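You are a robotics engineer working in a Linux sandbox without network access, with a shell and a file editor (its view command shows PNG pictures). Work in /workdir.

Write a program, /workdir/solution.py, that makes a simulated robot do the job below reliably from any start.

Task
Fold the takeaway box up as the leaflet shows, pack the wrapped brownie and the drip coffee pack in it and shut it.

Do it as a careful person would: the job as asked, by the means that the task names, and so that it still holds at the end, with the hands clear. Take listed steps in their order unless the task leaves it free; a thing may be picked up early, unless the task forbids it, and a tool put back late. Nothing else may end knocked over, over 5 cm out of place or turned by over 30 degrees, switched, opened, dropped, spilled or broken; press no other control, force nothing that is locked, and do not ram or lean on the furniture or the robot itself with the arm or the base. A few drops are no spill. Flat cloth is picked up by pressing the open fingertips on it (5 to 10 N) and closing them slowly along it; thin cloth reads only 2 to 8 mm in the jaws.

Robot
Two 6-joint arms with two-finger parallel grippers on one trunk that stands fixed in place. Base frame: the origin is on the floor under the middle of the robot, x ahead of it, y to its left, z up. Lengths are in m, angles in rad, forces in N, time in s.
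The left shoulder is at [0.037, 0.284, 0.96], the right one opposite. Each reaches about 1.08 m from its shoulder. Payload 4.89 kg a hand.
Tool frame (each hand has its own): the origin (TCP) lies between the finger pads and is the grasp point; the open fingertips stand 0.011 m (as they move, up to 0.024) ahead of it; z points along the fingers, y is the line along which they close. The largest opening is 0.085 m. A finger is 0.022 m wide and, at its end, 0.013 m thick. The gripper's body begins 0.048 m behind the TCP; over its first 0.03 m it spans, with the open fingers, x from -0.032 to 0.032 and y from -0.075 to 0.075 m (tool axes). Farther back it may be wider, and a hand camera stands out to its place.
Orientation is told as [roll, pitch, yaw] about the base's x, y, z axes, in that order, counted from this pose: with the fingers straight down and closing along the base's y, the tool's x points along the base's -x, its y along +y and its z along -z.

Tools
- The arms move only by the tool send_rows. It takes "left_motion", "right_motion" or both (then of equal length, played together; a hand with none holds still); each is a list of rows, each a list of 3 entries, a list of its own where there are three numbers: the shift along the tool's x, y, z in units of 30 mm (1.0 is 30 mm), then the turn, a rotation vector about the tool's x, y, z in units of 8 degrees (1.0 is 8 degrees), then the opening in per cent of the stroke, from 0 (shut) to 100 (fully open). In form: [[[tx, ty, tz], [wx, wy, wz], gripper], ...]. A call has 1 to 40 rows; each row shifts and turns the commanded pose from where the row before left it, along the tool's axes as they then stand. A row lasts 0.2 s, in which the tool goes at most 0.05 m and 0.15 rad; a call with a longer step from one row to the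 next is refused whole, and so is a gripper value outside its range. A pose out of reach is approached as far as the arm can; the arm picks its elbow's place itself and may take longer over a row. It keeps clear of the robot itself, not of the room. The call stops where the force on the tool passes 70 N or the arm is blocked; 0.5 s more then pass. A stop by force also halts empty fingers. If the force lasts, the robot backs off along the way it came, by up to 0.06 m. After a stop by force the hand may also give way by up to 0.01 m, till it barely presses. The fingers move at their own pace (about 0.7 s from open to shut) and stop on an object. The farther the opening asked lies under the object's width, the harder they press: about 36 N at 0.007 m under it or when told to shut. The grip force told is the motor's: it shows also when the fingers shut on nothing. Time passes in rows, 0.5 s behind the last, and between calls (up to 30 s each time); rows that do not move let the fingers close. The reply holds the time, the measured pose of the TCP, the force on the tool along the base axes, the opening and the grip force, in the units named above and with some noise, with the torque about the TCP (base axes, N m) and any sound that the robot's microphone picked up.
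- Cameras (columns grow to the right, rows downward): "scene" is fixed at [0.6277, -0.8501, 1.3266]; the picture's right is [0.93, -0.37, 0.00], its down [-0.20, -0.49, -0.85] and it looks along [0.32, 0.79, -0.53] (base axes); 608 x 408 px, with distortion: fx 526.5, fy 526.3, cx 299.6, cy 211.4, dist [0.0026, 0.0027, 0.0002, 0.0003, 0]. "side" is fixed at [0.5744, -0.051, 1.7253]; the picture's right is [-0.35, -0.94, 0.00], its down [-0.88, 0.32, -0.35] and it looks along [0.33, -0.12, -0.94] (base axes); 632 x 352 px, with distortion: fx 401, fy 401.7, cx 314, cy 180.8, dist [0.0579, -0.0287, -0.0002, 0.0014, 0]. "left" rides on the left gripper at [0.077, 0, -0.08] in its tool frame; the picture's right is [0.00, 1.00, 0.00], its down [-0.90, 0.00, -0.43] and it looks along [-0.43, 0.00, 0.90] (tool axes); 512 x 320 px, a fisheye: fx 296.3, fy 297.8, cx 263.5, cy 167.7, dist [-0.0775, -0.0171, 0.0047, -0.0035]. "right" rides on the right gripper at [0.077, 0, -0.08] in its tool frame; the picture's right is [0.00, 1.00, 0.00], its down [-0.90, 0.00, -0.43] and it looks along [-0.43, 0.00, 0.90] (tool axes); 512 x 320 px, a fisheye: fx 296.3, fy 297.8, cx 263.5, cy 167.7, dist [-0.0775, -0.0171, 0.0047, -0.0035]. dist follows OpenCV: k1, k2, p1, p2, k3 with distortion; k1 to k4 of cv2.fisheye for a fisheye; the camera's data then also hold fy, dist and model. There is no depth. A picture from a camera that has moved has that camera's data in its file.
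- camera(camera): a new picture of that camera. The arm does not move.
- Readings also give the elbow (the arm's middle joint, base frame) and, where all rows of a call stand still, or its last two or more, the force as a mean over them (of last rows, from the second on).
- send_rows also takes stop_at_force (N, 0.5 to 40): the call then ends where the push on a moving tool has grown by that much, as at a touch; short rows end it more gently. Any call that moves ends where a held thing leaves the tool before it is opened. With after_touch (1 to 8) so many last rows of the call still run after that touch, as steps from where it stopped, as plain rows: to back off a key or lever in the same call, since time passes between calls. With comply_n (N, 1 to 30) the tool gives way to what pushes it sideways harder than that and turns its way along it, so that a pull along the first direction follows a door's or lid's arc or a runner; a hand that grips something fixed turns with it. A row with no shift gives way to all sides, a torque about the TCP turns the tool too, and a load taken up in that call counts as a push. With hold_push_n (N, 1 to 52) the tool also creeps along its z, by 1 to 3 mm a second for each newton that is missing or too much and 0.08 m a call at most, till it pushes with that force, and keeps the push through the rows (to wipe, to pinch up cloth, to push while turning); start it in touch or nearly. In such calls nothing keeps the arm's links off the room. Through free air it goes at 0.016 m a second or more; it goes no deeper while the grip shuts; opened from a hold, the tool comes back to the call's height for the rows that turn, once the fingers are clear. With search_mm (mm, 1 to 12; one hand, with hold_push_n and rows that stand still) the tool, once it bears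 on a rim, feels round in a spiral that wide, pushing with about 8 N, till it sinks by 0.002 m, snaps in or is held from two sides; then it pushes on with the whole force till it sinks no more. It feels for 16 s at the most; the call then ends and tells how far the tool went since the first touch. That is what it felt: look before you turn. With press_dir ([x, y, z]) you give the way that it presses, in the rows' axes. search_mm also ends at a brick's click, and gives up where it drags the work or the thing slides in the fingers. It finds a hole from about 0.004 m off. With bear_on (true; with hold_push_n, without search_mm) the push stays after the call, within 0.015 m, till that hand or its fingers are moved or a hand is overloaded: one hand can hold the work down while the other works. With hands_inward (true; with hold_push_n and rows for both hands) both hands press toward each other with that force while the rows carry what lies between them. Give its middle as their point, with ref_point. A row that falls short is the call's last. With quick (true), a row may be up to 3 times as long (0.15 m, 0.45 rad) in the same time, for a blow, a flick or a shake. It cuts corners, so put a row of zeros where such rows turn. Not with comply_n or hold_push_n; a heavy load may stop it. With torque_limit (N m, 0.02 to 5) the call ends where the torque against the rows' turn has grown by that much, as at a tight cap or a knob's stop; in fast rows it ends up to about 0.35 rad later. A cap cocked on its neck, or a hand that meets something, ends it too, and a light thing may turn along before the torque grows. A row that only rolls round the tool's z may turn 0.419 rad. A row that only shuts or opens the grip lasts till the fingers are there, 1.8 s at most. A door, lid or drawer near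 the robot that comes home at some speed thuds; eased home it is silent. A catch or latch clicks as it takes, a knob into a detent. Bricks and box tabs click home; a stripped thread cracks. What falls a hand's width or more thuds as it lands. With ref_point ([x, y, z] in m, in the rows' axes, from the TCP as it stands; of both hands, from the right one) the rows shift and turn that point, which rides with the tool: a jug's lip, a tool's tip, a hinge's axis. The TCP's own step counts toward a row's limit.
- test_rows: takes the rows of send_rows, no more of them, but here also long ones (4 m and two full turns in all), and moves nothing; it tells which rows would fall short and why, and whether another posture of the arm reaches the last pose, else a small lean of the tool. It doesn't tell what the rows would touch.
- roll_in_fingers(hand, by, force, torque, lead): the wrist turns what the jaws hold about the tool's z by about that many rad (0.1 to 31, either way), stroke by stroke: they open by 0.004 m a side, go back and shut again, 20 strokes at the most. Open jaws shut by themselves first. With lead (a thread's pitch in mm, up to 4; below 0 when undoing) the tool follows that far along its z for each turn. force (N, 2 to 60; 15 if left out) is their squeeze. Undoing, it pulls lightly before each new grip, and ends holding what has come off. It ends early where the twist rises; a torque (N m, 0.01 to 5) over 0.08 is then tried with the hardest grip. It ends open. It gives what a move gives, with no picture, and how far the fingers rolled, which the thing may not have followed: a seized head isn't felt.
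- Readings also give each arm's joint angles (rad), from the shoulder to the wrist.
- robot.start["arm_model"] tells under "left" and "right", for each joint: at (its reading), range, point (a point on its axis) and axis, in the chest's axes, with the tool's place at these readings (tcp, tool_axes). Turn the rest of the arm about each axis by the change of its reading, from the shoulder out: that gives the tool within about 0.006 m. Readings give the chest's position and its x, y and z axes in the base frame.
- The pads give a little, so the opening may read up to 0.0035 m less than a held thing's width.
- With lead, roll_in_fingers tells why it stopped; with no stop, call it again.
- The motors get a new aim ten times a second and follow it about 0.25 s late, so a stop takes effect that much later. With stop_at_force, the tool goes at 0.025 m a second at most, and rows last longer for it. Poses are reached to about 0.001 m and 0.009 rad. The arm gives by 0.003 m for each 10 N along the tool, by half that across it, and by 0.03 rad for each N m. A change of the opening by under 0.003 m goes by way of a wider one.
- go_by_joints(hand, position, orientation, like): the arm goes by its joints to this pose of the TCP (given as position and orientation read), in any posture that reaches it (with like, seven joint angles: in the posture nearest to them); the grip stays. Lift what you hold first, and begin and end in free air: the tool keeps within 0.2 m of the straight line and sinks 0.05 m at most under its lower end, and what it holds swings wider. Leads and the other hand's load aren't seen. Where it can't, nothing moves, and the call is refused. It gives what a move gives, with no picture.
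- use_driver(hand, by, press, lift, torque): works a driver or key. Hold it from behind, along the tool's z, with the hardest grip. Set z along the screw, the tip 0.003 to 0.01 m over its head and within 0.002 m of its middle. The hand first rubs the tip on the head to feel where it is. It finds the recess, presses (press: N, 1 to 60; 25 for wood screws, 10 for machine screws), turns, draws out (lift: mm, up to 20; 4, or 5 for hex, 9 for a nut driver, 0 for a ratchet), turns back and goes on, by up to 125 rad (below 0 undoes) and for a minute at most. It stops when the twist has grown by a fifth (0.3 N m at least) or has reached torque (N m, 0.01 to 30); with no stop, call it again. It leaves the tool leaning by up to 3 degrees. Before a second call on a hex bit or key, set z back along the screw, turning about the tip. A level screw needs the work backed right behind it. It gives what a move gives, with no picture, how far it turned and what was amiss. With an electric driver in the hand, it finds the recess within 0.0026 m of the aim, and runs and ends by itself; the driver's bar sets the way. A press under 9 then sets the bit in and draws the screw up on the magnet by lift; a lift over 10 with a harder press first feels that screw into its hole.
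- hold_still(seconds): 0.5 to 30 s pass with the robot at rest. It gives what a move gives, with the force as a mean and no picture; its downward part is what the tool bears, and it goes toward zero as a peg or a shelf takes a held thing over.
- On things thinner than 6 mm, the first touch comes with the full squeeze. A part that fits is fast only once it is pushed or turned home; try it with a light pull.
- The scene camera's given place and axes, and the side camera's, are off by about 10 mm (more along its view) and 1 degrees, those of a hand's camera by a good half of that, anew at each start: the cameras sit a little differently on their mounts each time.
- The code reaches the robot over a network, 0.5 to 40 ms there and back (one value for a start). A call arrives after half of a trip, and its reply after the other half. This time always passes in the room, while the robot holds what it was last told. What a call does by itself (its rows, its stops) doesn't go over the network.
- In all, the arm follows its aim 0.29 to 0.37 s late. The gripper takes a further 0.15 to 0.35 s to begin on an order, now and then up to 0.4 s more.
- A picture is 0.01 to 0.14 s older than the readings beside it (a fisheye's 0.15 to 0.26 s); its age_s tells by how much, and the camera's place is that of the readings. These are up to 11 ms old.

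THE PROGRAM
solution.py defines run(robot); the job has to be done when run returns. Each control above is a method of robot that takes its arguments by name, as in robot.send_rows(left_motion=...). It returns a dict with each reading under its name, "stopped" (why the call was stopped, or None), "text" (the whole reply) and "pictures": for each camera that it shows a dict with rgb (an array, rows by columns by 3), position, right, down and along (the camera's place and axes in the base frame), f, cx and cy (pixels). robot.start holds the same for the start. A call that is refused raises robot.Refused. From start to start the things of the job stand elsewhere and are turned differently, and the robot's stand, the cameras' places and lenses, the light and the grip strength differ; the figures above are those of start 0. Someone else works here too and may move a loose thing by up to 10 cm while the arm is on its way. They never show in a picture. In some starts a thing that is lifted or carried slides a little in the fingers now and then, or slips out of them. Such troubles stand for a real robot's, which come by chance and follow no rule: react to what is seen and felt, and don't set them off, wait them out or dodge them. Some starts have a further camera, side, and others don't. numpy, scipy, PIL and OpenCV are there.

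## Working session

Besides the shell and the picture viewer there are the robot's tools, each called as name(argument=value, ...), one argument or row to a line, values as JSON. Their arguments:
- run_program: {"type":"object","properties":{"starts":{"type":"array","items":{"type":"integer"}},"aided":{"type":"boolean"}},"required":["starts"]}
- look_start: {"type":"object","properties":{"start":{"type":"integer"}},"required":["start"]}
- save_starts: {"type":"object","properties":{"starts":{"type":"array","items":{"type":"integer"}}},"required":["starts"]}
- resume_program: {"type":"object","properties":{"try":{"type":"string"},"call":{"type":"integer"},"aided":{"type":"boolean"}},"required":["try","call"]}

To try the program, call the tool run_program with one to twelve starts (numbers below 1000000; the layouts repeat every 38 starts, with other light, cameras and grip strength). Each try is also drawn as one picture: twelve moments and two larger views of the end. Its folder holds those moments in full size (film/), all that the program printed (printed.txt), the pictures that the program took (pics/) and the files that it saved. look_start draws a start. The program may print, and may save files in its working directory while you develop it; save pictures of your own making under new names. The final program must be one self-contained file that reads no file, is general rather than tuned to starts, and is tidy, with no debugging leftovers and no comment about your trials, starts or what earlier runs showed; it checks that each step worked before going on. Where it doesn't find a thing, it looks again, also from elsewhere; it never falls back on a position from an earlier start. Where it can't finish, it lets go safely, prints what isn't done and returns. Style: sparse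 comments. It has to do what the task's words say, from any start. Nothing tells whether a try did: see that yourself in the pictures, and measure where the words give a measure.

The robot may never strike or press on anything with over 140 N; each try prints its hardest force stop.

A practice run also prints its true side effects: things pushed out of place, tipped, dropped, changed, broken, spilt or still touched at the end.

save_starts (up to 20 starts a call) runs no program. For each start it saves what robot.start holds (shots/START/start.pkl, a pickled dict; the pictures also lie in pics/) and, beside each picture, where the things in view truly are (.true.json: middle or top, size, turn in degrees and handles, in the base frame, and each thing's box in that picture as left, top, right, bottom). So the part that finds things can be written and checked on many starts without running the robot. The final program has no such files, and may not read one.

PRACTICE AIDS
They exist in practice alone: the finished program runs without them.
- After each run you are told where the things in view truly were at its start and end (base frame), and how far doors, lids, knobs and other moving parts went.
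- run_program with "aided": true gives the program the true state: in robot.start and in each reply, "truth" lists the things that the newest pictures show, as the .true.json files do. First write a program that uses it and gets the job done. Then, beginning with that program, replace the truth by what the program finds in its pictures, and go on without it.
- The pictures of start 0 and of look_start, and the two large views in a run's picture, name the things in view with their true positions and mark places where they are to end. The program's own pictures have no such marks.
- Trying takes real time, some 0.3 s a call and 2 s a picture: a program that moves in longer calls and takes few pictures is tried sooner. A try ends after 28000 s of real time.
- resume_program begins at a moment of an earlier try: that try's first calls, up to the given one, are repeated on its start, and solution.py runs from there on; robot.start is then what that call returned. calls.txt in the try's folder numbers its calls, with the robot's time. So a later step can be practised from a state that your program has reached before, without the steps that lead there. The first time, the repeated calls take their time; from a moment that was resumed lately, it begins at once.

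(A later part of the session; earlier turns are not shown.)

```bash
cd /workdir; ls -la . src dev; wc -l src/*.py; cat mk.sh lg.sh
```

```text
.:
total 124
drwxr-xr-x 10 agent agent  4096 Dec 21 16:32 .
drwxr-xr-x 22 root  root   4096 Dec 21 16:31 ..
drwxr-xr-x  2 agent agent  4096 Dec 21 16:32 __pycache__
drwxr-xr-x  4 agent agent  4096 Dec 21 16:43 dev
-rwxr-xr-x  1 agent agent   204 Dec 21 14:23 lg.sh
-rwxr-xr-x  1 agent agent   365 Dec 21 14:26 mk.sh
drwxr-xr-x  2 agent agent  4096 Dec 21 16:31 pics
drwxr-xr-x 80 agent agent  4096 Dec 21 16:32 runs
drwxr-xr-x 40 agent agent  4096 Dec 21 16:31 shots
-rw-r--r--  1 agent agent 70747 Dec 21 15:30 solution.py
drwxr-xr-x  2 agent agent  4096 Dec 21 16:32 src
drwxr-xr-x  3 agent agent  4096 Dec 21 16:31 start0
-rw-r--r--  1 agent agent  2554 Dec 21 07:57 tools.py
drwxr-xr-x  2 agent agent  4096 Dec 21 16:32 v

dev:
total 3364
drwxr-xr-x  4 agent agent    4096 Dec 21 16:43 .
drwxr-xr-x 10 agent agent    4096 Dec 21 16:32 ..
-rw-r--r--  1 agent agent     151 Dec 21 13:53 S.py
-rw-r--r--  1 agent agent     824 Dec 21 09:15 chk.py
-rw-r--r--  1 agent agent    1102 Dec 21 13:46 col.py
-rw-r--r--  1 agent agent    3717 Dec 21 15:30 dry.py
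-rw-r--r--  1 agent agent    1890 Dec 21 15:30 dry2.py
-rw-r--r--  1 agent agent    1034 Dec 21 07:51 e1.py
-rw-r--r--  1 agent agent     962 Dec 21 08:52 e10.py
-rw-r--r--  1 agent agent     974 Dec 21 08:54 e11.py
-rw-r--r--  1 agent agent     947 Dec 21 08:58 e12.py
-rw-r--r--  1 agent agent    1095 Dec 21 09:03 e13.py
-rw-r--r--  1 agent agent     942 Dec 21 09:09 e14.py
-rw-r--r--  1 agent agent     879 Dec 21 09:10 e15.py
-rw-r--r--  1 agent agent    1810 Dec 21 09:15 e16.py
-rw-r--r--  1 agent agent    1274 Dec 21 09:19 e17.py
-rw-r--r--  1 agent agent    1722 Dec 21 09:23 e18.py
-rw-r--r--  1 agent agent     767 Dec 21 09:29 e19.py
-rw-r--r--  1 agent agent    1439 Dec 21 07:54 e2.py
-rw-r--r--  1 agent agent    1322 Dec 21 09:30 e20.py
-rw-r--r--  1 agent agent     556 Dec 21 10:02 e21.py
-rw-r--r--  1 agent agent    1095 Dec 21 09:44 e22.py
-rw-r--r--  1 agent agent     979 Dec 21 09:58 e23.py
-rw-r--r--  1 agent agent     437 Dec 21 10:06 e24.py
-rw-r--r--  1 agent agent     542 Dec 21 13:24 e25.py
-rw-r--r--  1 agent agent    1497 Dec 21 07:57 e3.py
-rw-r--r--  1 agent agent    1082 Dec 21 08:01 e4.py
-rw-r--r--  1 agent agent    2104 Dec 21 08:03 e5.py
-rw-r--r--  1 agent agent    1677 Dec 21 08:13 e6.py
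-rw-r--r--  1 agent agent     872 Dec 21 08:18 e7.py
-rw-r--r--  1 agent agent     990 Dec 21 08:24 e8.py
-rw-r--r--  1 agent agent    1077 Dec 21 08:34 e9.py
-rw-r--r--  1 agent agent    1442 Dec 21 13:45 foot.py
-rw-r--r--  1 agent agent   21681 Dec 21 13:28 job.py
-rw-r--r--  1 agent agent    4673 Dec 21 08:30 lib0.py
-rw-r--r--  1 agent agent    7687 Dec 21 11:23 lib1.py
-rw-r--r--  1 agent agent    2818 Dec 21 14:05 mock.py
-rw-r--r--  1 agent agent    5681 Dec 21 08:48 model.py
-rw-r--r--  1 agent agent   11428 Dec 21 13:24 plan.py
-rw-r--r--  1 agent agent    2715 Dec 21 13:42 scan.py
-rw-r--r--  1 agent agent     519 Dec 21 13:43 scan2.py
-rw-r--r--  1 agent agent    1456 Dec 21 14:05 scan3.py
-rw-r--r--  1 agent agent    1315 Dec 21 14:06 scan4.py
-rw-r--r--  1 agent agent    1899 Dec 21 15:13 scan5.py
-rw-r--r--  1 agent agent    1457 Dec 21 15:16 scan6.py
-rw-r--r--  1 agent agent    1363 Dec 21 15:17 scan7.py
-rw-r--r--  1 agent agent 3178382 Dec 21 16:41 scan8.pkl
-rw-r--r--  1 agent agent    1744 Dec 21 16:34 scan8.py
drwxr-xr-x  2 agent agent    4096 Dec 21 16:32 src_069b
drwxr-xr-x  2 agent agent    4096 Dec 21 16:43 src_070
-rw-r--r--  1 agent agent    1656 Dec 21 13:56 t1.py
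-rw-r--r--  1 agent agent    1422 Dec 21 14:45 t2.py
-rw-r--r--  1 agent agent    7229 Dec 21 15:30 wrap.py
-rw-r--r--  1 agent agent    1569 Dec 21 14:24 x1.py
-rw-r--r--  1 agent agent    1457 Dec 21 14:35 x2.py

src:
total 76
drwxr-xr-x  2 agent agent  4096 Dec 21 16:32 .
drwxr-xr-x 10 agent agent  4096 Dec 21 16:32 ..
-rw-r--r--  1 agent agent  2740 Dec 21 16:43 a_base.py
-rw-r--r--  1 agent agent 10572 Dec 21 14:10 b_vision.py
-rw-r--r--  1 agent agent  8373 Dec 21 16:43 c_arms.py
-rw-r--r--  1 agent agent  6316 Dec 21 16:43 d_poses.py
-rw-r--r--  1 agent agent 11462 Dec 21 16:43 e_job.py
-rw-r--r--  1 agent agent 10100 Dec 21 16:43 f_steps.py
-rw-r--r--  1 agent agent  4375 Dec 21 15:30 g_run.py
  106 src/a_base.py
  203 src/b_vision.py
  180 src/c_arms.py
  164 src/d_poses.py
  221 src/e_job.py
  231 src/f_steps.py
   91 src/g_run.py
 1196 total
#!/bin/bash
# mk.sh LAST [run step]
cd /workdir
(cat src/*.py dev/wrap.py; echo; echo "LAST = ${1:-99}"; if [ -n "$2" ]; then echo "RESUME = $(cat runs/$2*/state_$(printf %02d $3).txt)"; else echo "RESUME = None"; fi) > solution.py
python3 -m py_compile solution.py
[ -n "$2" ] && echo $(basename runs/$2*) $(cut -c1-20 runs/$2*/state_$(printf %02d $3).txt)
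exit 0
#!/bin/bash
# lg.sh run from to
awk -v a=$2 -v b=$3 '$1>=a && $1<=b' runs/$1*/log.txt | sed -E 's/ [lr] p=[^ ]* h=[^ ]* g=[^ ]* (F=[^ ]*)/ o\1/g; s/<[a-z_]*:[0-9]*<[a-z_]*:[0-9]* / /' | cut -c1-${4:-210}
```

```bash
cd /workdir; cat src/a_base.py src/b_*.py
```

```text
"""Folds the takeaway box, packs the coffee and the brownie and shuts the lid.

Lengths are in mm and angles in degrees. The box's frame has its origin on the board under the
middle of the floor, u toward the lid, v to the left and z up. A side s is +1 (left) or -1 (right).
"""
import re
from contextlib import suppress
from itertools import product
from typing import NamedTuple

import cv2
import numpy as np
from scipy.spatial.transform import Rotation

LEFT, RIGHT = 1, -1
HAND = {LEFT: 'left', RIGHT: 'right'}
U, V, Z = np.eye(3)
UPRIGHT = np.diag([-1.0, 1.0, -1.0])
SHOULDER = np.array([60.0, 420.0, 960.0])
TRUNK_FRONT, ARM_CONTACT = 290, 105
LEAFLET_DEPTH, SHELF_DEPTH, SHELF_HEIGHT = 450, 350, 490  # from the table's near edge


class Failed(Exception):
    pass


def vec(*values):
    return np.array(values, float)


def unit(v):
    return v / np.linalg.norm(v, axis=-1, keepdims=True)


def sin(a):
    return np.sin(np.radians(a))


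def cos(a):
    return np.cos(np.radians(a))


def way(a):
    return vec(cos(a), 0, sin(a))


def heading(a):
    return vec(cos(a), sin(a), 0)


def wrap(a, period=360):
    return (a + period / 2) % period - period / 2


def turn(axis, a):
    return Rotation.from_rotvec(axis * np.radians(a)).as_matrix()


def frame(z, y):
    z = unit(z)
    y = unit(y - z * (y @ z))
    return np.column_stack([np.cross(y, z), y, z])


def lean(ahead=0, left=0, spin=0):
    """Fingers down, the hand's body leaning toward +u and +v."""
    return turn(V, ahead) @ turn(U, -left) @ turn(Z, spin) @ UPRIGHT


def tip_length(gap):
    return np.interp(gap, (0, 20.6, 42.9, 64, 85), (23.9, 24.0, 22.0, 17.9, 10.9))


class Pose(NamedTuple):
    p: np.ndarray
    R: np.ndarray
    gap: float = 0

    def shift(self, u=0, v=0, z=0):
        return self._replace(p=self.p + (u, v, z))

    def back(self, distance):
        return self._replace(p=self.p - distance * self.R[:, 2])

    def opened(self, gap):
        return self._replace(gap=gap)

    def height(self):
        half, tip = self.gap / 2, tip_length(self.gap)
        corners = np.abs(self.R[2, :2]) @ vec((11, 9), (half + 6.35, half + 13))
        return self.p[2] + (self.R[2, 2] * vec(tip, tip - 4) - corners).min()

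    def at_height(self, z):
        return self.shift(z=z - self.height())

    def toward(self, other, share):
        step = Rotation.from_matrix(self.R.T @ other.R).as_rotvec()
        return Pose(self.p + share * (other.p - self.p), self.R @ Rotation.from_rotvec(share * step).as_matrix(), other.gap)


def tip_at(point, R, gap=0, x=0, y=0, up=0):
    """The pose that brings the finger's point (x, y, up from its tip) to this point."""
    return Pose(vec(*point) - R @ vec(x, y, tip_length(gap) - up), R, gap)


HALF = 1.5
SIZES = {'coffee': (95, 48, 16), 'brownie': (75, 46, 17)}
GRIP_TILTS = {'coffee': 28, 'brownie': 18}
HAND_BODY = (((-60, 45), (-46, 46), (-200, -45)), ((-55, 55), (-55, 55), (-290, -190)), ((30, 100), (-26, 26), (-130, -72)))


def mirrored(*half):
    return [*half, *[(u, -v) for u, v in reversed(half)]]


def slab(outline, height):
    return vec(*[(*point, z) for z in (0, height) for point in outline])


def make_panels():
    """Each panel's parent, crease direction and corners in the flat blank; the first lies on its crease."""
    panels = {'floor': (None, U, mirrored((-44, 88), (44, 88))),
              'front': ('floor', V, mirrored((-44, 86.5), (-102.3, 86.5))),
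              'back': ('floor', -V, mirrored((44, 86.5), (102, 86.5))),
              'lid': ('back', -V, mirrored((102, 78), (186.5, 78))),
              'flap': ('lid', -V, mirrored((186.5, 73), (222, 73), (233, 66), (238, 53)))}
    ear = vec((46.5, 85), (100.5, 85), (100, 101), (84, 125.5), (46.5, 125.5))
    for s in HAND:
        for key, parent, outline in (
                (('ear', -1, s), 'front', ear * (-1, 1)), (('ear', 1, s), 'back', ear),
                (('outer', s), 'floor', vec((-45.5, 88), (45.5, 88), (45.5, 146.3), (-45.5, 146.3))),
                (('top', s), ('outer', s), vec((-42, 146.3), (42, 146.3), (42, 153), (-42, 153))),
                (('inner', s), ('top', s), vec((-41.5, 153), (41.5, 153), (38.5, 209.5), (-38.5, 209.5))),
                (('wing', s), 'lid', vec((104, 77), (179, 77), (163, 127), (150, 125), (128, 113), (111, 95)))):
            panels[key] = (parent, s * U, outline * (1, s))
    return {key: (parent, axis, slab(outline, 2 * HALF)) for key, (parent, axis, outline) in panels.items()}


PANELS = make_panels()


def placing(state):
    return turn(Z, state['yaw']), vec(state['x'], state['y'], state['z'])


def box_shape(state):
    frames, solids = {None: placing(state)}, []
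    for key, (parent, axis, corners) in PANELS.items():
        R, origin = frames[parent]
        if state.get(key):
            pivot, fold = corners[0] + HALF * Z, turn(axis, state[key])
            R, origin = R @ fold, origin + R @ (pivot - fold @ pivot)
        frames[key] = R, origin
        solids.append(corners @ R.T + origin)
    return solids


def item_shape(state):
    (length, width, height), (R, origin) = state['size'], placing(state)
    return [slab(mirrored((-length / 2, width / 2), (length / 2, width / 2)), height) @ R.T + origin]


def sample(image, points):
    points = points.astype(np.float32)
    return cv2.remap(image, points[..., 0], points[..., 1], cv2.INTER_LINEAR)


def fill(image, points, value=1):
    cv2.fillConvexPoly(image, cv2.convexHull(np.int32(np.clip(points, -2000, 2000) * 16)), value, shift=4)


class Picture:
    """An undistorted picture. Its layer `pale` is +1 on card and packs, -1 on wood and 0 where it cannot tell."""

    def __init__(self, camera, data, mounts, hands):
        self.camera, self.f = camera, data['f']
        self.place = 1000 * vec(*data['position']), vec(data['right'], data['down'], data['along'])
        self.mount(mounts)
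        fisheye = data.get('model') == 'fisheye'
        size = np.int32(vec(*data['rgb'].shape[1::-1]) * (1.55 if fisheye else 1))
        self.centre = size / 2
        lens = vec((self.f, 0, data['cx']), (0, data.get('fy', self.f), data['cy']), (0, 0, 1))
        ideal = vec((self.f, 0, self.centre[0]), (0, self.f, self.centre[1]), (0, 0, 1))
        maps = (cv2.fisheye if fisheye else cv2).initUndistortRectifyMap(
            lens, vec(*data.get('dist', [0] * 4)), np.eye(3), ideal, tuple(size.tolist()), cv2.CV_32FC1)
        rgb = cv2.remap(cv2.GaussianBlur(np.float32(data['rgb']), (0, 0), 0.6), *maps, cv2.INTER_LINEAR)
        self.red, self.green, blue = cv2.split(rgb + 3)
        self.ratio = np.minimum(blue / self.red, 1)
        self.known = cv2.erode(np.float32(rgb.sum(2) > 25), np.ones((3, 3)))
        for s, hand in hands.items():
            self.hide(hand, HAND[s] == camera)
        warmth = self.red - blue
        wood = np.median(np.append(warmth[self.ratio < 0.35], 100))
        self.pale = self.known * np.float32(np.clip(np.minimum((self.ratio - 0.45) / 0.08, (0.75 - warmth / wood) / 0.1), -1, 1))

    def mount(self, values):
        """Corrects the camera's place, axes and blur by the values known for it."""
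        if (self.camera, 0) in values or not hasattr(self, 'eye'):
            error, (eye, axes) = vec(*[values.get((self.camera, i), 0) for i in range(7)]), self.place
            self.eye, self.axes, self.blur = eye + error[:3] @ axes, turn(error[3:6], 1) @ axes, error[6]

    def hide(self, hand, own):
        half, tip = hand.gap / 2, tip_length(hand.gap)
        blocks = [((-x, x), side * vec(*y), z) for side in HAND for x, y, z in (
            (15, (half - 4, half + 17), (tip - 45, tip + 4)), (17, (half, half + 37), (-45, tip - 27)), (22, (0, 78), (-80, -38)))]
        for block in blocks + ([] if own else list(HAND_BODY)):
            corners = hand.p + vec(*product(*block)) @ hand.R.T
            if ((corners - self.eye) @ self.axes[2]).max() > 20:
                fill(self.known, self.project(corners), 0)

    def project(self, points):
        local = (points - self.eye) @ self.axes.T
        return self.centre + self.f * local[..., :2] / np.maximum(local[..., 2:], 5)

    def outline(self, solids):
        mask = np.zeros_like(self.pale)
        for solid in solids:
            fill(mask, self.project(solid))
        return mask

    def edges(self, solids, reach):
        """Pairs points of the silhouette with the nearest steps from wood to something paler."""
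        corners, rows, first = self.project(np.vstack(solids)), [], 0
        for solid in solids:
            hull = first + cv2.convexHull(np.float32(corners[first:first + len(solid)]), returnPoints=False)[:, 0]
            for i, j in zip(hull, np.roll(hull, -1)):
                count = min(int(np.linalg.norm(corners[j] - corners[i]) / 5), 100)
                rows += [(i, j, (n + 0.5) / count) for n in range(count)]
            first += len(solid)
        i, j, t = vec(*rows or [(0, 1, 0)]).T
        blend = np.eye(first)[np.int32(i)] * (1 - t[:, None]) + np.eye(first)[np.int32(j)] * t[:, None]
        points, normals = self.project(blend @ np.vstack(solids)), unit(corners[np.int32(j)] - corners[np.int32(i)])[:, ::-1] * (1, -1)
        offsets = np.arange(-reach - 3, reach + 3.1, 0.5)
        lines = points[:, None] + offsets[:, None] * normals[:, None]
        ratio, pale = sample(self.ratio, lines), sample(self.pale, lines)
        step = (ratio[:, 4:-8] - ratio[:, 8:-4]) * (pale[:, :-12] > 0) * (pale[:, 12:] < 0)
        best = np.argmax(step * np.exp(-(offsets[6:-6] / reach) ** 2), axis=1)
        near = step * (np.abs(np.arange(step.shape[1]) - best[:, None]) < 4)
        weights = np.maximum(near - near.max(1, keepdims=True) / 2, 1e-9)
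        found = points + normals * (weights @ offsets[6:-6] / weights.sum(1))[:, None]
        outside = points[:, None] + vec((2,), (4,)) * normals[:, None]
        visible = (sample(self.outline(solids), outside).max(1) < 0.5) & (np.abs(pale[:, [2 * reach, -2 * reach - 1]]).min(1) > 0.2)
        keep = visible & (near.max(1) > 0.07)
        return blend[keep], normals[keep], found[keep], visible.sum()


def refine(pictures, shape, state, spreads, reaches=(12, 8, 5, 3)):
    """Fits the values named in spreads. Returns the new state and each picture's share of silhouette that fits."""
    keys, scales = list(spreads), vec(*spreads.values())
    start, x = vec(*[state.get(key, 0) for key in keys]), np.zeros(len(keys))

    def trial(x):
        values = state | dict(zip(keys, start + x * scales))
        for picture in pictures:
            picture.mount(values)
        return values

    def misfits(x):
        corners = np.vstack(shape(trial(x)))
        return [((picture.project(blend @ corners) - found) * normals).sum(1) + picture.blur
                for picture, (blend, normals, found, _) in zip(pictures, pairs)]

    for reach in reaches:
        solids = shape(trial(x))
        pairs = [picture.edges(solids, reach) for picture in pictures]
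        misfit = np.concatenate(misfits(x))
        slopes = np.column_stack([np.concatenate(misfits(x + 0.01 * e)) - misfit for e in np.eye(len(x))]) / 0.01
        change = np.zeros(len(x))
        for width in reach * vec(1, 0.6, 0.4, 0.3, 0.3):
            weighted = slopes.T / (1 + ((misfit + slopes @ change) / width) ** 2) ** 2 / 2
            change = -np.linalg.solve(weighted @ slopes + np.eye(len(x)), weighted @ misfit + x)
        x = x + change
    return trial(x), [(np.abs(misfit) < 1.5).sum() / (pair[3] + 10) for misfit, pair in zip(misfits(x), pairs)]


def scan(pictures, shape, state, ranges, cost=0):
    """Tries a grid of values for the one whose silhouette covers most card and least wood."""
    def merit(values):
        solids = shape(state | values)
        return (sum(np.vdot(picture.outline(solids), picture.pale) for picture in pictures)
                - cost * sum(abs(value - state[key]) for key, value in values.items()))
    return state | max((dict(zip(ranges, values)) for values in product(*ranges.values())), key=merit)


def ground(centre, radius, z, cell):
    steps = np.arange(-radius, radius + 1, cell)
    return np.stack(np.broadcast_arrays(centre[0] + steps, centre[1] + steps[:, None], z), axis=-1)


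def search(layers, shape, state, grids, yaws):
    """Finds where the shape, seen from above, lies on the layers with a rim of wood around it."""
    cell, best = grids[0][0, 1, 0] - grids[0][0, 0, 0], (-np.inf, None)
    plans = [sum(sample(layer, picture.project(grid)) for picture, layer in layers) for grid in grids]
    for yaw in yaws:
        solids = shape(state | {'x': 0, 'y': 0, 'z': 0, 'yaw': yaw})
        radius = int(np.abs(np.vstack(solids)).max() / cell) + 6
        inside = np.zeros((2 * radius + 1,) * 2, np.float32)
        for solid in solids:
            fill(inside, solid[:, :2] / cell + radius)
        rim = cv2.dilate(inside, np.ones((9, 9))) - cv2.dilate(inside, np.ones((3, 3)))
        for grid, plan in zip(grids, plans):
            match = np.minimum(*[cv2.filter2D(plan, -1, kernel, borderType=cv2.BORDER_CONSTANT)
                                 for kernel in (inside / inside.sum(), -rim / rim.sum())])
            if match.max() > best[0]:
                best = match.max(), state | dict(zip('xyz', grid.reshape(-1, 3)[match.argmax()]), yaw=yaw)
    return best
```

```bash
cd /workdir; cat src/c_arms.py src/d_poses.py
```

```text
class Arms:
    """Moves the hands through poses given in the box's frame."""

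    def __init__(self, robot):
        self.robot, self.last = robot, robot.start
        self.origin, self.axes = np.zeros(3), np.eye(3)
        self.aims = {s: self.measured(s) for s in HAND}
        self.samples = {s: 0 for s in HAND}
        self.bearing = {s: False for s in HAND}
        self.carrying, self.clicks = None, 0

    def measured(self, s):
        R = Rotation.from_euler('xyz', self.last[HAND[s] + '_orientation']).as_matrix() @ UPRIGHT
        return Pose(1000 * vec(*self.last[HAND[s] + '_position']), R, self.gap(s))

    def local(self, pose):
        return Pose(self.axes.T @ (pose.p - self.origin), self.axes.T @ pose.R, pose.gap)

    def world(self, pose):
        return Pose(self.origin + self.axes @ pose.p, self.axes @ pose.R, pose.gap)

    def aim(self, s):
        return self.local(self.aims[s])

    def pose(self, s):
        return self.local(self.measured(s))

    def gap(self, s):
        return 1000 * self.last[HAND[s] + '_opening']

    def gripping(self, s):
        return 1 < self.gap(s) < 82 and self.last[HAND[s] + '_grasp_force'] > 0.8

    def force(self, s):
        return self.axes.T @ vec(*self.last[HAND[s] + '_wrist_force'])

    def anchor(self, s):
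        self.aims[s] = self.measured(s).opened(self.aims[s].gap)
        self.samples[s] = 0

    def sample(self, paths, step):
        now, samples = {s: self.aims[s] for s in paths}, []
        for i in range(max(map(len, paths.values()))):
            goals = {s: self.world(path[min(i, len(path) - 1)]) for s, path in paths.items()}
            size = max(max(np.linalg.norm(goals[s].p - now[s].p) / step,
                           Rotation.from_matrix(now[s].R.T @ goals[s].R).magnitude() / 0.13) for s in paths)
            count = max(1, int(np.ceil(size - 1e-6)))
            samples += [{s: now[s].toward(goals[s], (j + 1) / count) for s in paths} for j in range(count)]
            now = goals
        return samples

    def rows(self, s, samples):
        poses = [self.aims[s]] + [sample[s] for sample in samples]
        return [[(a.R.T @ (b.p - a.p) / 30).tolist(),
                 (Rotation.from_matrix(a.R.T @ b.R).as_rotvec() / np.radians(8)).tolist(),
                 float(np.clip(b.gap / 0.85, 0, 100))] for a, b in zip(poses, poses[1:])]

    def check_spacing(self, samples):
        tracks = {s: [self.aims[s]] + [sample.get(s, self.aims[s]) for sample in samples] for s in HAND}
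        distances = spacing(*[(s, vec(*[pose.p for pose in track]), vec(*[pose.R[:, 2] for pose in track])) for s, track in tracks.items()])
        if distances.min() < min(ARM_CONTACT, distances[0] - 5):
            raise Failed('the arms would meet')

    def move(self, paths, step=35, wait=0, **options):
        """Returns False if the motion ended early at a touch."""
        samples = self.sample(paths, step)
        self.check_spacing(samples)
        samples += samples[-1:] * wait
        while samples:
            part, samples = samples[:40], samples[40:]
            self.last = self.robot.send_rows(**{HAND[s] + '_motion': self.rows(s, part) for s in paths}, **options)
            stopped, short = self.last['stopped'], 'short by' in self.last['text']
            self.clicks += 'click' in self.last['text']
            for s in paths:
                self.aims[s] = part[-1][s]
                if stopped or short or 'hold_push_n' in options:
                    self.anchor(s)
                elif np.linalg.norm(self.force(s)) < 2.2:
                    # Rows are relative, so free readings are averaged into the aim to cancel its offset.
                    self.samples[s] = min(self.samples[s] + 1, 3)
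                    self.aims[s] = self.aims[s].toward(self.measured(s).opened(self.aims[s].gap), 1 / self.samples[s])
            if self.carrying and not self.gripping(self.carrying):
                self.carrying = None
                raise Failed('the pack slipped out of the fingers')
            if stopped and 'held thing' in stopped:
                rest = part[int(re.search(r'row (\d+)', stopped).group(1)) - 1:] + samples
                samples = self.sample({s: [self.local(sample[s]) for sample in rest] for s in paths}, step + 1)
            elif stopped and 'stop_at_force' in options:
                return False
            elif stopped:
                raise Failed('a hand was stopped: ' + stopped)
            elif short and max(np.linalg.norm(self.aims[s].p - part[-1][s].p) for s in paths) > 15:
                raise Failed('a pose is out of reach')
        return True

    def go(self, s, *path, **options):
        return self.move({s: path}, **options)

    def arrive(self, s, *path, **options):
        self.go(s, *path, **options)
        self.go(s, path[-1])

    def grip(self, s, gap, wait=4):
        self.go(s, self.aim(s).opened(gap), wait=wait)
        return self.gap(s)

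    def touch(self, s, z, force=3):
        return not self.go(s, self.aim(s).at_height(z), step=3, stop_at_force=force)

    def push(self, s, path, force, **options):
        return self.go(s, *path, hold_push_n=force, press_dir=(-path[0].R[2]).tolist(), **options)

    def bear(self, s, force, wait=7):
        self.push(s, [self.aim(s)], force, wait=wait, bear_on=True)
        self.bearing[s] = True

    def relax(self, s, force):
        for _ in range(3):
            sideways = self.force(s)[:2]
            if np.linalg.norm(sideways) < 3:
                break
            self.push(s, [self.aim(s).shift(*sideways / 2.8)], force, wait=2, bear_on=True)

    def lift(self, s, z=32):
        self.go(s, self.aim(s).shift(z=z), step=10, wait=1)
        self.anchor(s)
        self.samples[s], self.bearing[s] = 1, False

    def let_go(self, s):
        if self.gripping(s):
            self.go(s, self.aim(s).shift(z=0.5))
            self.anchor(s)
            if self.carrying == s:
                self.touch(s, 3)
                self.carrying = None
            self.grip(s, min(self.gap(s) + (21 if self.gap(s) < 30 else 10), 85), 3)
        elif self.bearing[s]:
            self.lift(s, 20)
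        self.go(s, self.aim(s).back(75))
        self.bearing[s] = False

    def dwell(self, seconds=8):
        self.last = self.robot.hold_still(seconds=seconds)
        self.clicks += 'click' in self.last['text']


def skeleton(s, points, tool):
    """For TCPs and tool directions: the arm's bends from shoulder to hand, its stretch and the sine of the wrist's bend."""
    base = SHOULDER * (1, s, 1)
    wrist = points - 242 * tool - base
    bearing = np.arctan2(wrist[..., 1], wrist[..., 0]) + s * np.arcsin(133 / np.maximum(np.hypot(wrist[..., 0], wrist[..., 1]), 133))
    side = np.stack([-np.sin(bearing), np.cos(bearing), 0 * bearing], axis=-1)
    link, offset = np.cross(tool, side), -133 * s * side
    end = wrist - 99.7 * unit(link) - offset
    span = np.linalg.norm(end, axis=-1, keepdims=True)
    along = (span ** 2 + 425 ** 2 - 392 ** 2) / (2 * span)
    elbow = unit(end) * along + np.cross(unit(end), side) * np.sqrt(np.maximum(425 ** 2 - along ** 2, 0))
    return base + vec(offset, elbow + 1.3 * offset, elbow, end, end + offset, wrist, wrist + 120 * tool, wrist - 50 * tool), span[..., 0], np.linalg.norm(link, axis=-1)


def strain(s, points, tool, table):
    """Grows from 0 as the arm comes near its limits, the trunk, the wall shelf or the leaflet."""
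    (bends, span, bend), (axes, origin) = skeleton(s, points, tool), placing(table)
    arm = (vec(bends[5], *np.linspace(bends[2], bends[3], 7)) - origin) @ axes
    excesses = ((span - 770) / 30, (0.4 - bend) / 0.15, (TRUNK_FRONT - bends[5:7, ..., 0].min(0)) / 25,
                (arm[0, ..., 0] - LEAFLET_DEPTH + 90) / 20,
                (np.minimum(arm[..., 0] - SHELF_DEPTH, arm[..., 2] - SHELF_HEIGHT).max(0) + 90) / 20)
    return sum(np.maximum(excess, 0) ** 2 for excess in excesses)


def spacing(*arms):
    """The distance between the middle lines of two arms, each given as for skeleton."""
    one, other = [np.concatenate(np.linspace(bends[:-1], bends[1:], 7, dtype=np.float32)) for bends, _, _ in (skeleton(*arm) for arm in arms)]
    return np.min([np.linalg.norm(other - point, axis=-1).min(0) for point in one], axis=0)


def crowding(*arms):
    return (np.maximum(ARM_CONTACT + 35 - spacing(*arms), 0) / 15) ** 2


LID_HINGE = vec(43, 0, 59.8)
LID, FLAP = 84.5, 51.5
FINGERTIPS = vec(*[(a * x, b * y, z) for a in (1, -1) for b in (1, -1) for x, y, z in ((11, 6.35, 0), (9, 13, -4))])
ONE_FINGER = vec(*[(a * x, y, z) for a in (1, -1) for x, y, z in ((11, -3, 0), (11, 3.35, 0), (9, 10, -4))])


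class Hold(NamedTuple):
    """A press on the card 9 mm under the pose, reached by the shifts in via, or a pinch on a wall."""
    pose: Pose
    force: float
    via: tuple = ()
    pinch: bool = False


HOLD_FRONT = Hold(tip_at((-33, -20, 12), lean(-30), 85, x=11), 40, ((0, 0, 60),))
HOLD_REAR = Hold(tip_at((36, 70, 12), lean(), 85, x=-11), 40, ((-30, 0, 20), (-20, 0, 0)))


def hold_side(s):
    return Hold(tip_at((0, 80 * s, 12), lean(), 85), 35)


def hold_wall(s):
    return Hold(tip_at((-8, 84.7 * s, 23), lean(-12), 9.7).opened(30), 12, pinch=True)


def hold_rim(s):
    return Hold(tip_at((0, 89.5 * s, 69.3), lean(0, 25 * s, -90 * s), x=-2.7), 30, ((0, 50 * s, 72),))


def tab_grip(s):
    """The open fingers stand over the two cut edges at the end of a flat side."""
    return tip_at((0, 198 * s, 12), lean(spin=-90 * s), 85)


def tips_on(point, normal, R):
    return tip_at(point - normal * (FINGERTIPS @ R.T @ normal).min(), R)


def finger_on(s, point, normal, R):
    return point - normal * (ONE_FINGER * (1, -s, 1) @ R.T @ normal).min()


def camera_pose(eye, target, spin=0, gap=0):
    along = unit(vec(*target) - eye)
    right = unit(heading(90 + spin) - along * (heading(90 + spin) @ along))
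    R = turn(right, 25.5) @ frame(along, right)
    return Pose(vec(*eye) - R @ vec(77, 0, -80), R, gap)


def lid_axes(back, lid):
    return vec(44, 0, HALF) + 58 * way(back), way(back + lid), way(back + lid + 90)


def wing_edge(s, back, lid, press=0, tilt=20, up=0, v=97):
    hinge, along, inner = lid_axes(back, lid)
    point = hinge + (77 - (v - 78) * 0.327 - press) * along + s * v * V - HALF * inner
    return tip_at(point, turn(Z, 18 * s) @ lean(0, tilt * s), x=11, y=0 if up else 6.35 * s, up=up)


def lid_pinch(back, slope, gap=0, sink=1):
    hinge, along, inner = lid_axes(back, slope - back)
    R = frame(V - along, inner)
    return Pose(hinge + 62 * along - 50 * V - sink * Z, R, gap).back(24)


def front_edge(a, press=0, tilt=0, up=0):
    point = vec(-44, -50, HALF) + (58.3 - press) * way(180 - a) + HALF * way(270 - a)
    return tip_at(point, lean(-tilt), x=-11, up=up)


def front_face(s, a, tilt=45):
    R = lean(-min(tilt, np.interp(a, (60, 100, 150), (45, 35, 20))), s * np.interp(a, (60, 120), (0, 18)))
    point = vec(-44, 50 * s, HALF) + np.interp(a, (40, 90, 150), (50, 42, 44)) * way(180 - a) + HALF * way(270 - a)
    return tips_on(point, way(270 - a), R)


def ear_face(k, s, a, wall=90):
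    """k is +1 for an ear of the back wall and -1 for one of the front wall."""
    up, inner = vec(k * cos(wall), 0, sin(wall)), vec(-k * sin(wall), 0, cos(wall))
    e = max(a, -4)
    along, normal = cos(e) * s * V + sin(e) * inner, sin(e) * s * V - cos(e) * inner
    swing = 40 * vec(k * (sin(e) - sin(a)), s * (cos(a) - cos(e)), 0)
    R = turn(Z, -k * s * np.interp(a, (-30, 0, 60), (4, 12, 0))) @ lean(
        -k * np.interp(a, (60, 130), (0, 6)), s * np.interp(a, (-20, 0, 60, 130), (53, 51, 44, 28)))
    point = vec(44 * k, 85 * s, HALF) + 10 * up + np.interp(a, (0, 90), (30, 27)) * along + HALF * normal + swing
    return tips_on(point, normal, R).at_height(np.interp(a, (-50, -5, 30, 60, 100, 120, 150), (10, 5.5, 8, 13, 19, 19, 13)))


def side_point(s, outer, top, inner, reach):
    """A point on the outside of the side's inner wall, and the normal there."""
    def along(a):
        return vec(0, s * cos(a), sin(a))
    normal = along(outer + top + inner - 90)
    hinge = vec(0, 88 * s, HALF) + 58.3 * along(outer) + 6.7 * along(outer + top)
    return hinge + reach * along(outer + top + inner) + HALF * normal, normal


def side_edge(s, inner, press=0):
    return tip_at(side_point(s, 0, 0, inner, 59 - press)[0], lean(spin=-90 * s), x=-11)


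def side_flat(s, outer, inner, lap=14):
    point = side_point(s, outer, 0, inner, 59)[0] + (0, s * lap * np.tan(np.radians(max(outer + inner - 90, 0))), -lap)
    return tip_at(point, lean(spin=-90 * s), x=-11)


def side_face(s, outer, top, inner, reach, tilt, gap):
    R = lean(0, s * tilt)
    return tip_at(finger_on(s, *side_point(s, outer, top, inner, reach), R), R, gap, y=-s * (gap / 2 + 3))


def side_pinch(s, gap, z, tilt):
    width = max(gap, 9.7)
    return tip_at((0, s * (90.5 if gap else 89.5), z), lean(0, s * tilt), width, y=s * width / 2).opened(gap)


def flap_pinch(s, slope, a, gap=0):
    along = way(slope + a)
    R = frame(-cos(30) * s * V - sin(30) * along, -s * way(slope + a + 90))
    return Pose(LID_HINGE + LID * way(slope) + 24 * along + 48 * s * V, R, gap).back(24)


def wing_pinch(s, slope, a, gap=0):
    inner = way(slope + 90)
    along = s * cos(a) * V + sin(a) * inner
    R = frame(-cos(30) * along - sin(30) * way(slope), sin(a) * V - s * cos(a) * inner)
    return Pose(LID_HINGE + 46 * way(slope) + 77 * s * V + 20 * along, R, gap).back(24)


def wing_face(s, slope, a, gap=45):
    """With no gap given, the second finger backs the lid."""
    inner = way(slope + 90)
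    R = frame(-cos(30) * s * V - sin(30) * way(slope), -s * inner)
    normal = s * sin(a) * V - cos(a) * inner
    point = LID_HINGE + 50 * way(slope) + s * (77 + 35 * cos(a)) * V + 35 * sin(a) * inner + HALF * normal
    point = finger_on(s, point, normal, R)
    if gap is None:
        gap = (point - LID_HINGE) @ inner - 1
    return tip_at(point, R, gap, y=-s * (gap / 2 + 3))


def lid_back(s, slope):
    R = lean(0, 25 * s)
    if slope < 90:
        return tip_at(LID_HINGE + (LID + HALF) * way(slope) + 10 * s * V, R, x=11, up=18)
    return tips_on(LID_HINGE + 68 * way(slope) + HALF * way(slope - 90) + 16 * s * V, way(slope - 90), R)


def flap_tip(s, u, z, tilt):
    pose = tip_at((0, 32 * s, 0), lean(tilt, 18 * s)).at_height(z)
    corner = pose.p + pose.R @ vec(-11, 0, 24)
    contact = corner + pose.R[:, 2] * (z + 8 - corner[2]) / pose.R[2, 2]
    return pose.shift(u=u - contact[0])


def lid_top(s, u, z):
    return tip_at((u, 35 * s, 0), lean(0, 25 * s, -90 * s)).at_height(z)


def back_face(s, u):
    return tip_at((u, 0, 0), lean(0, 22 * s), x=11).at_height(45)
```

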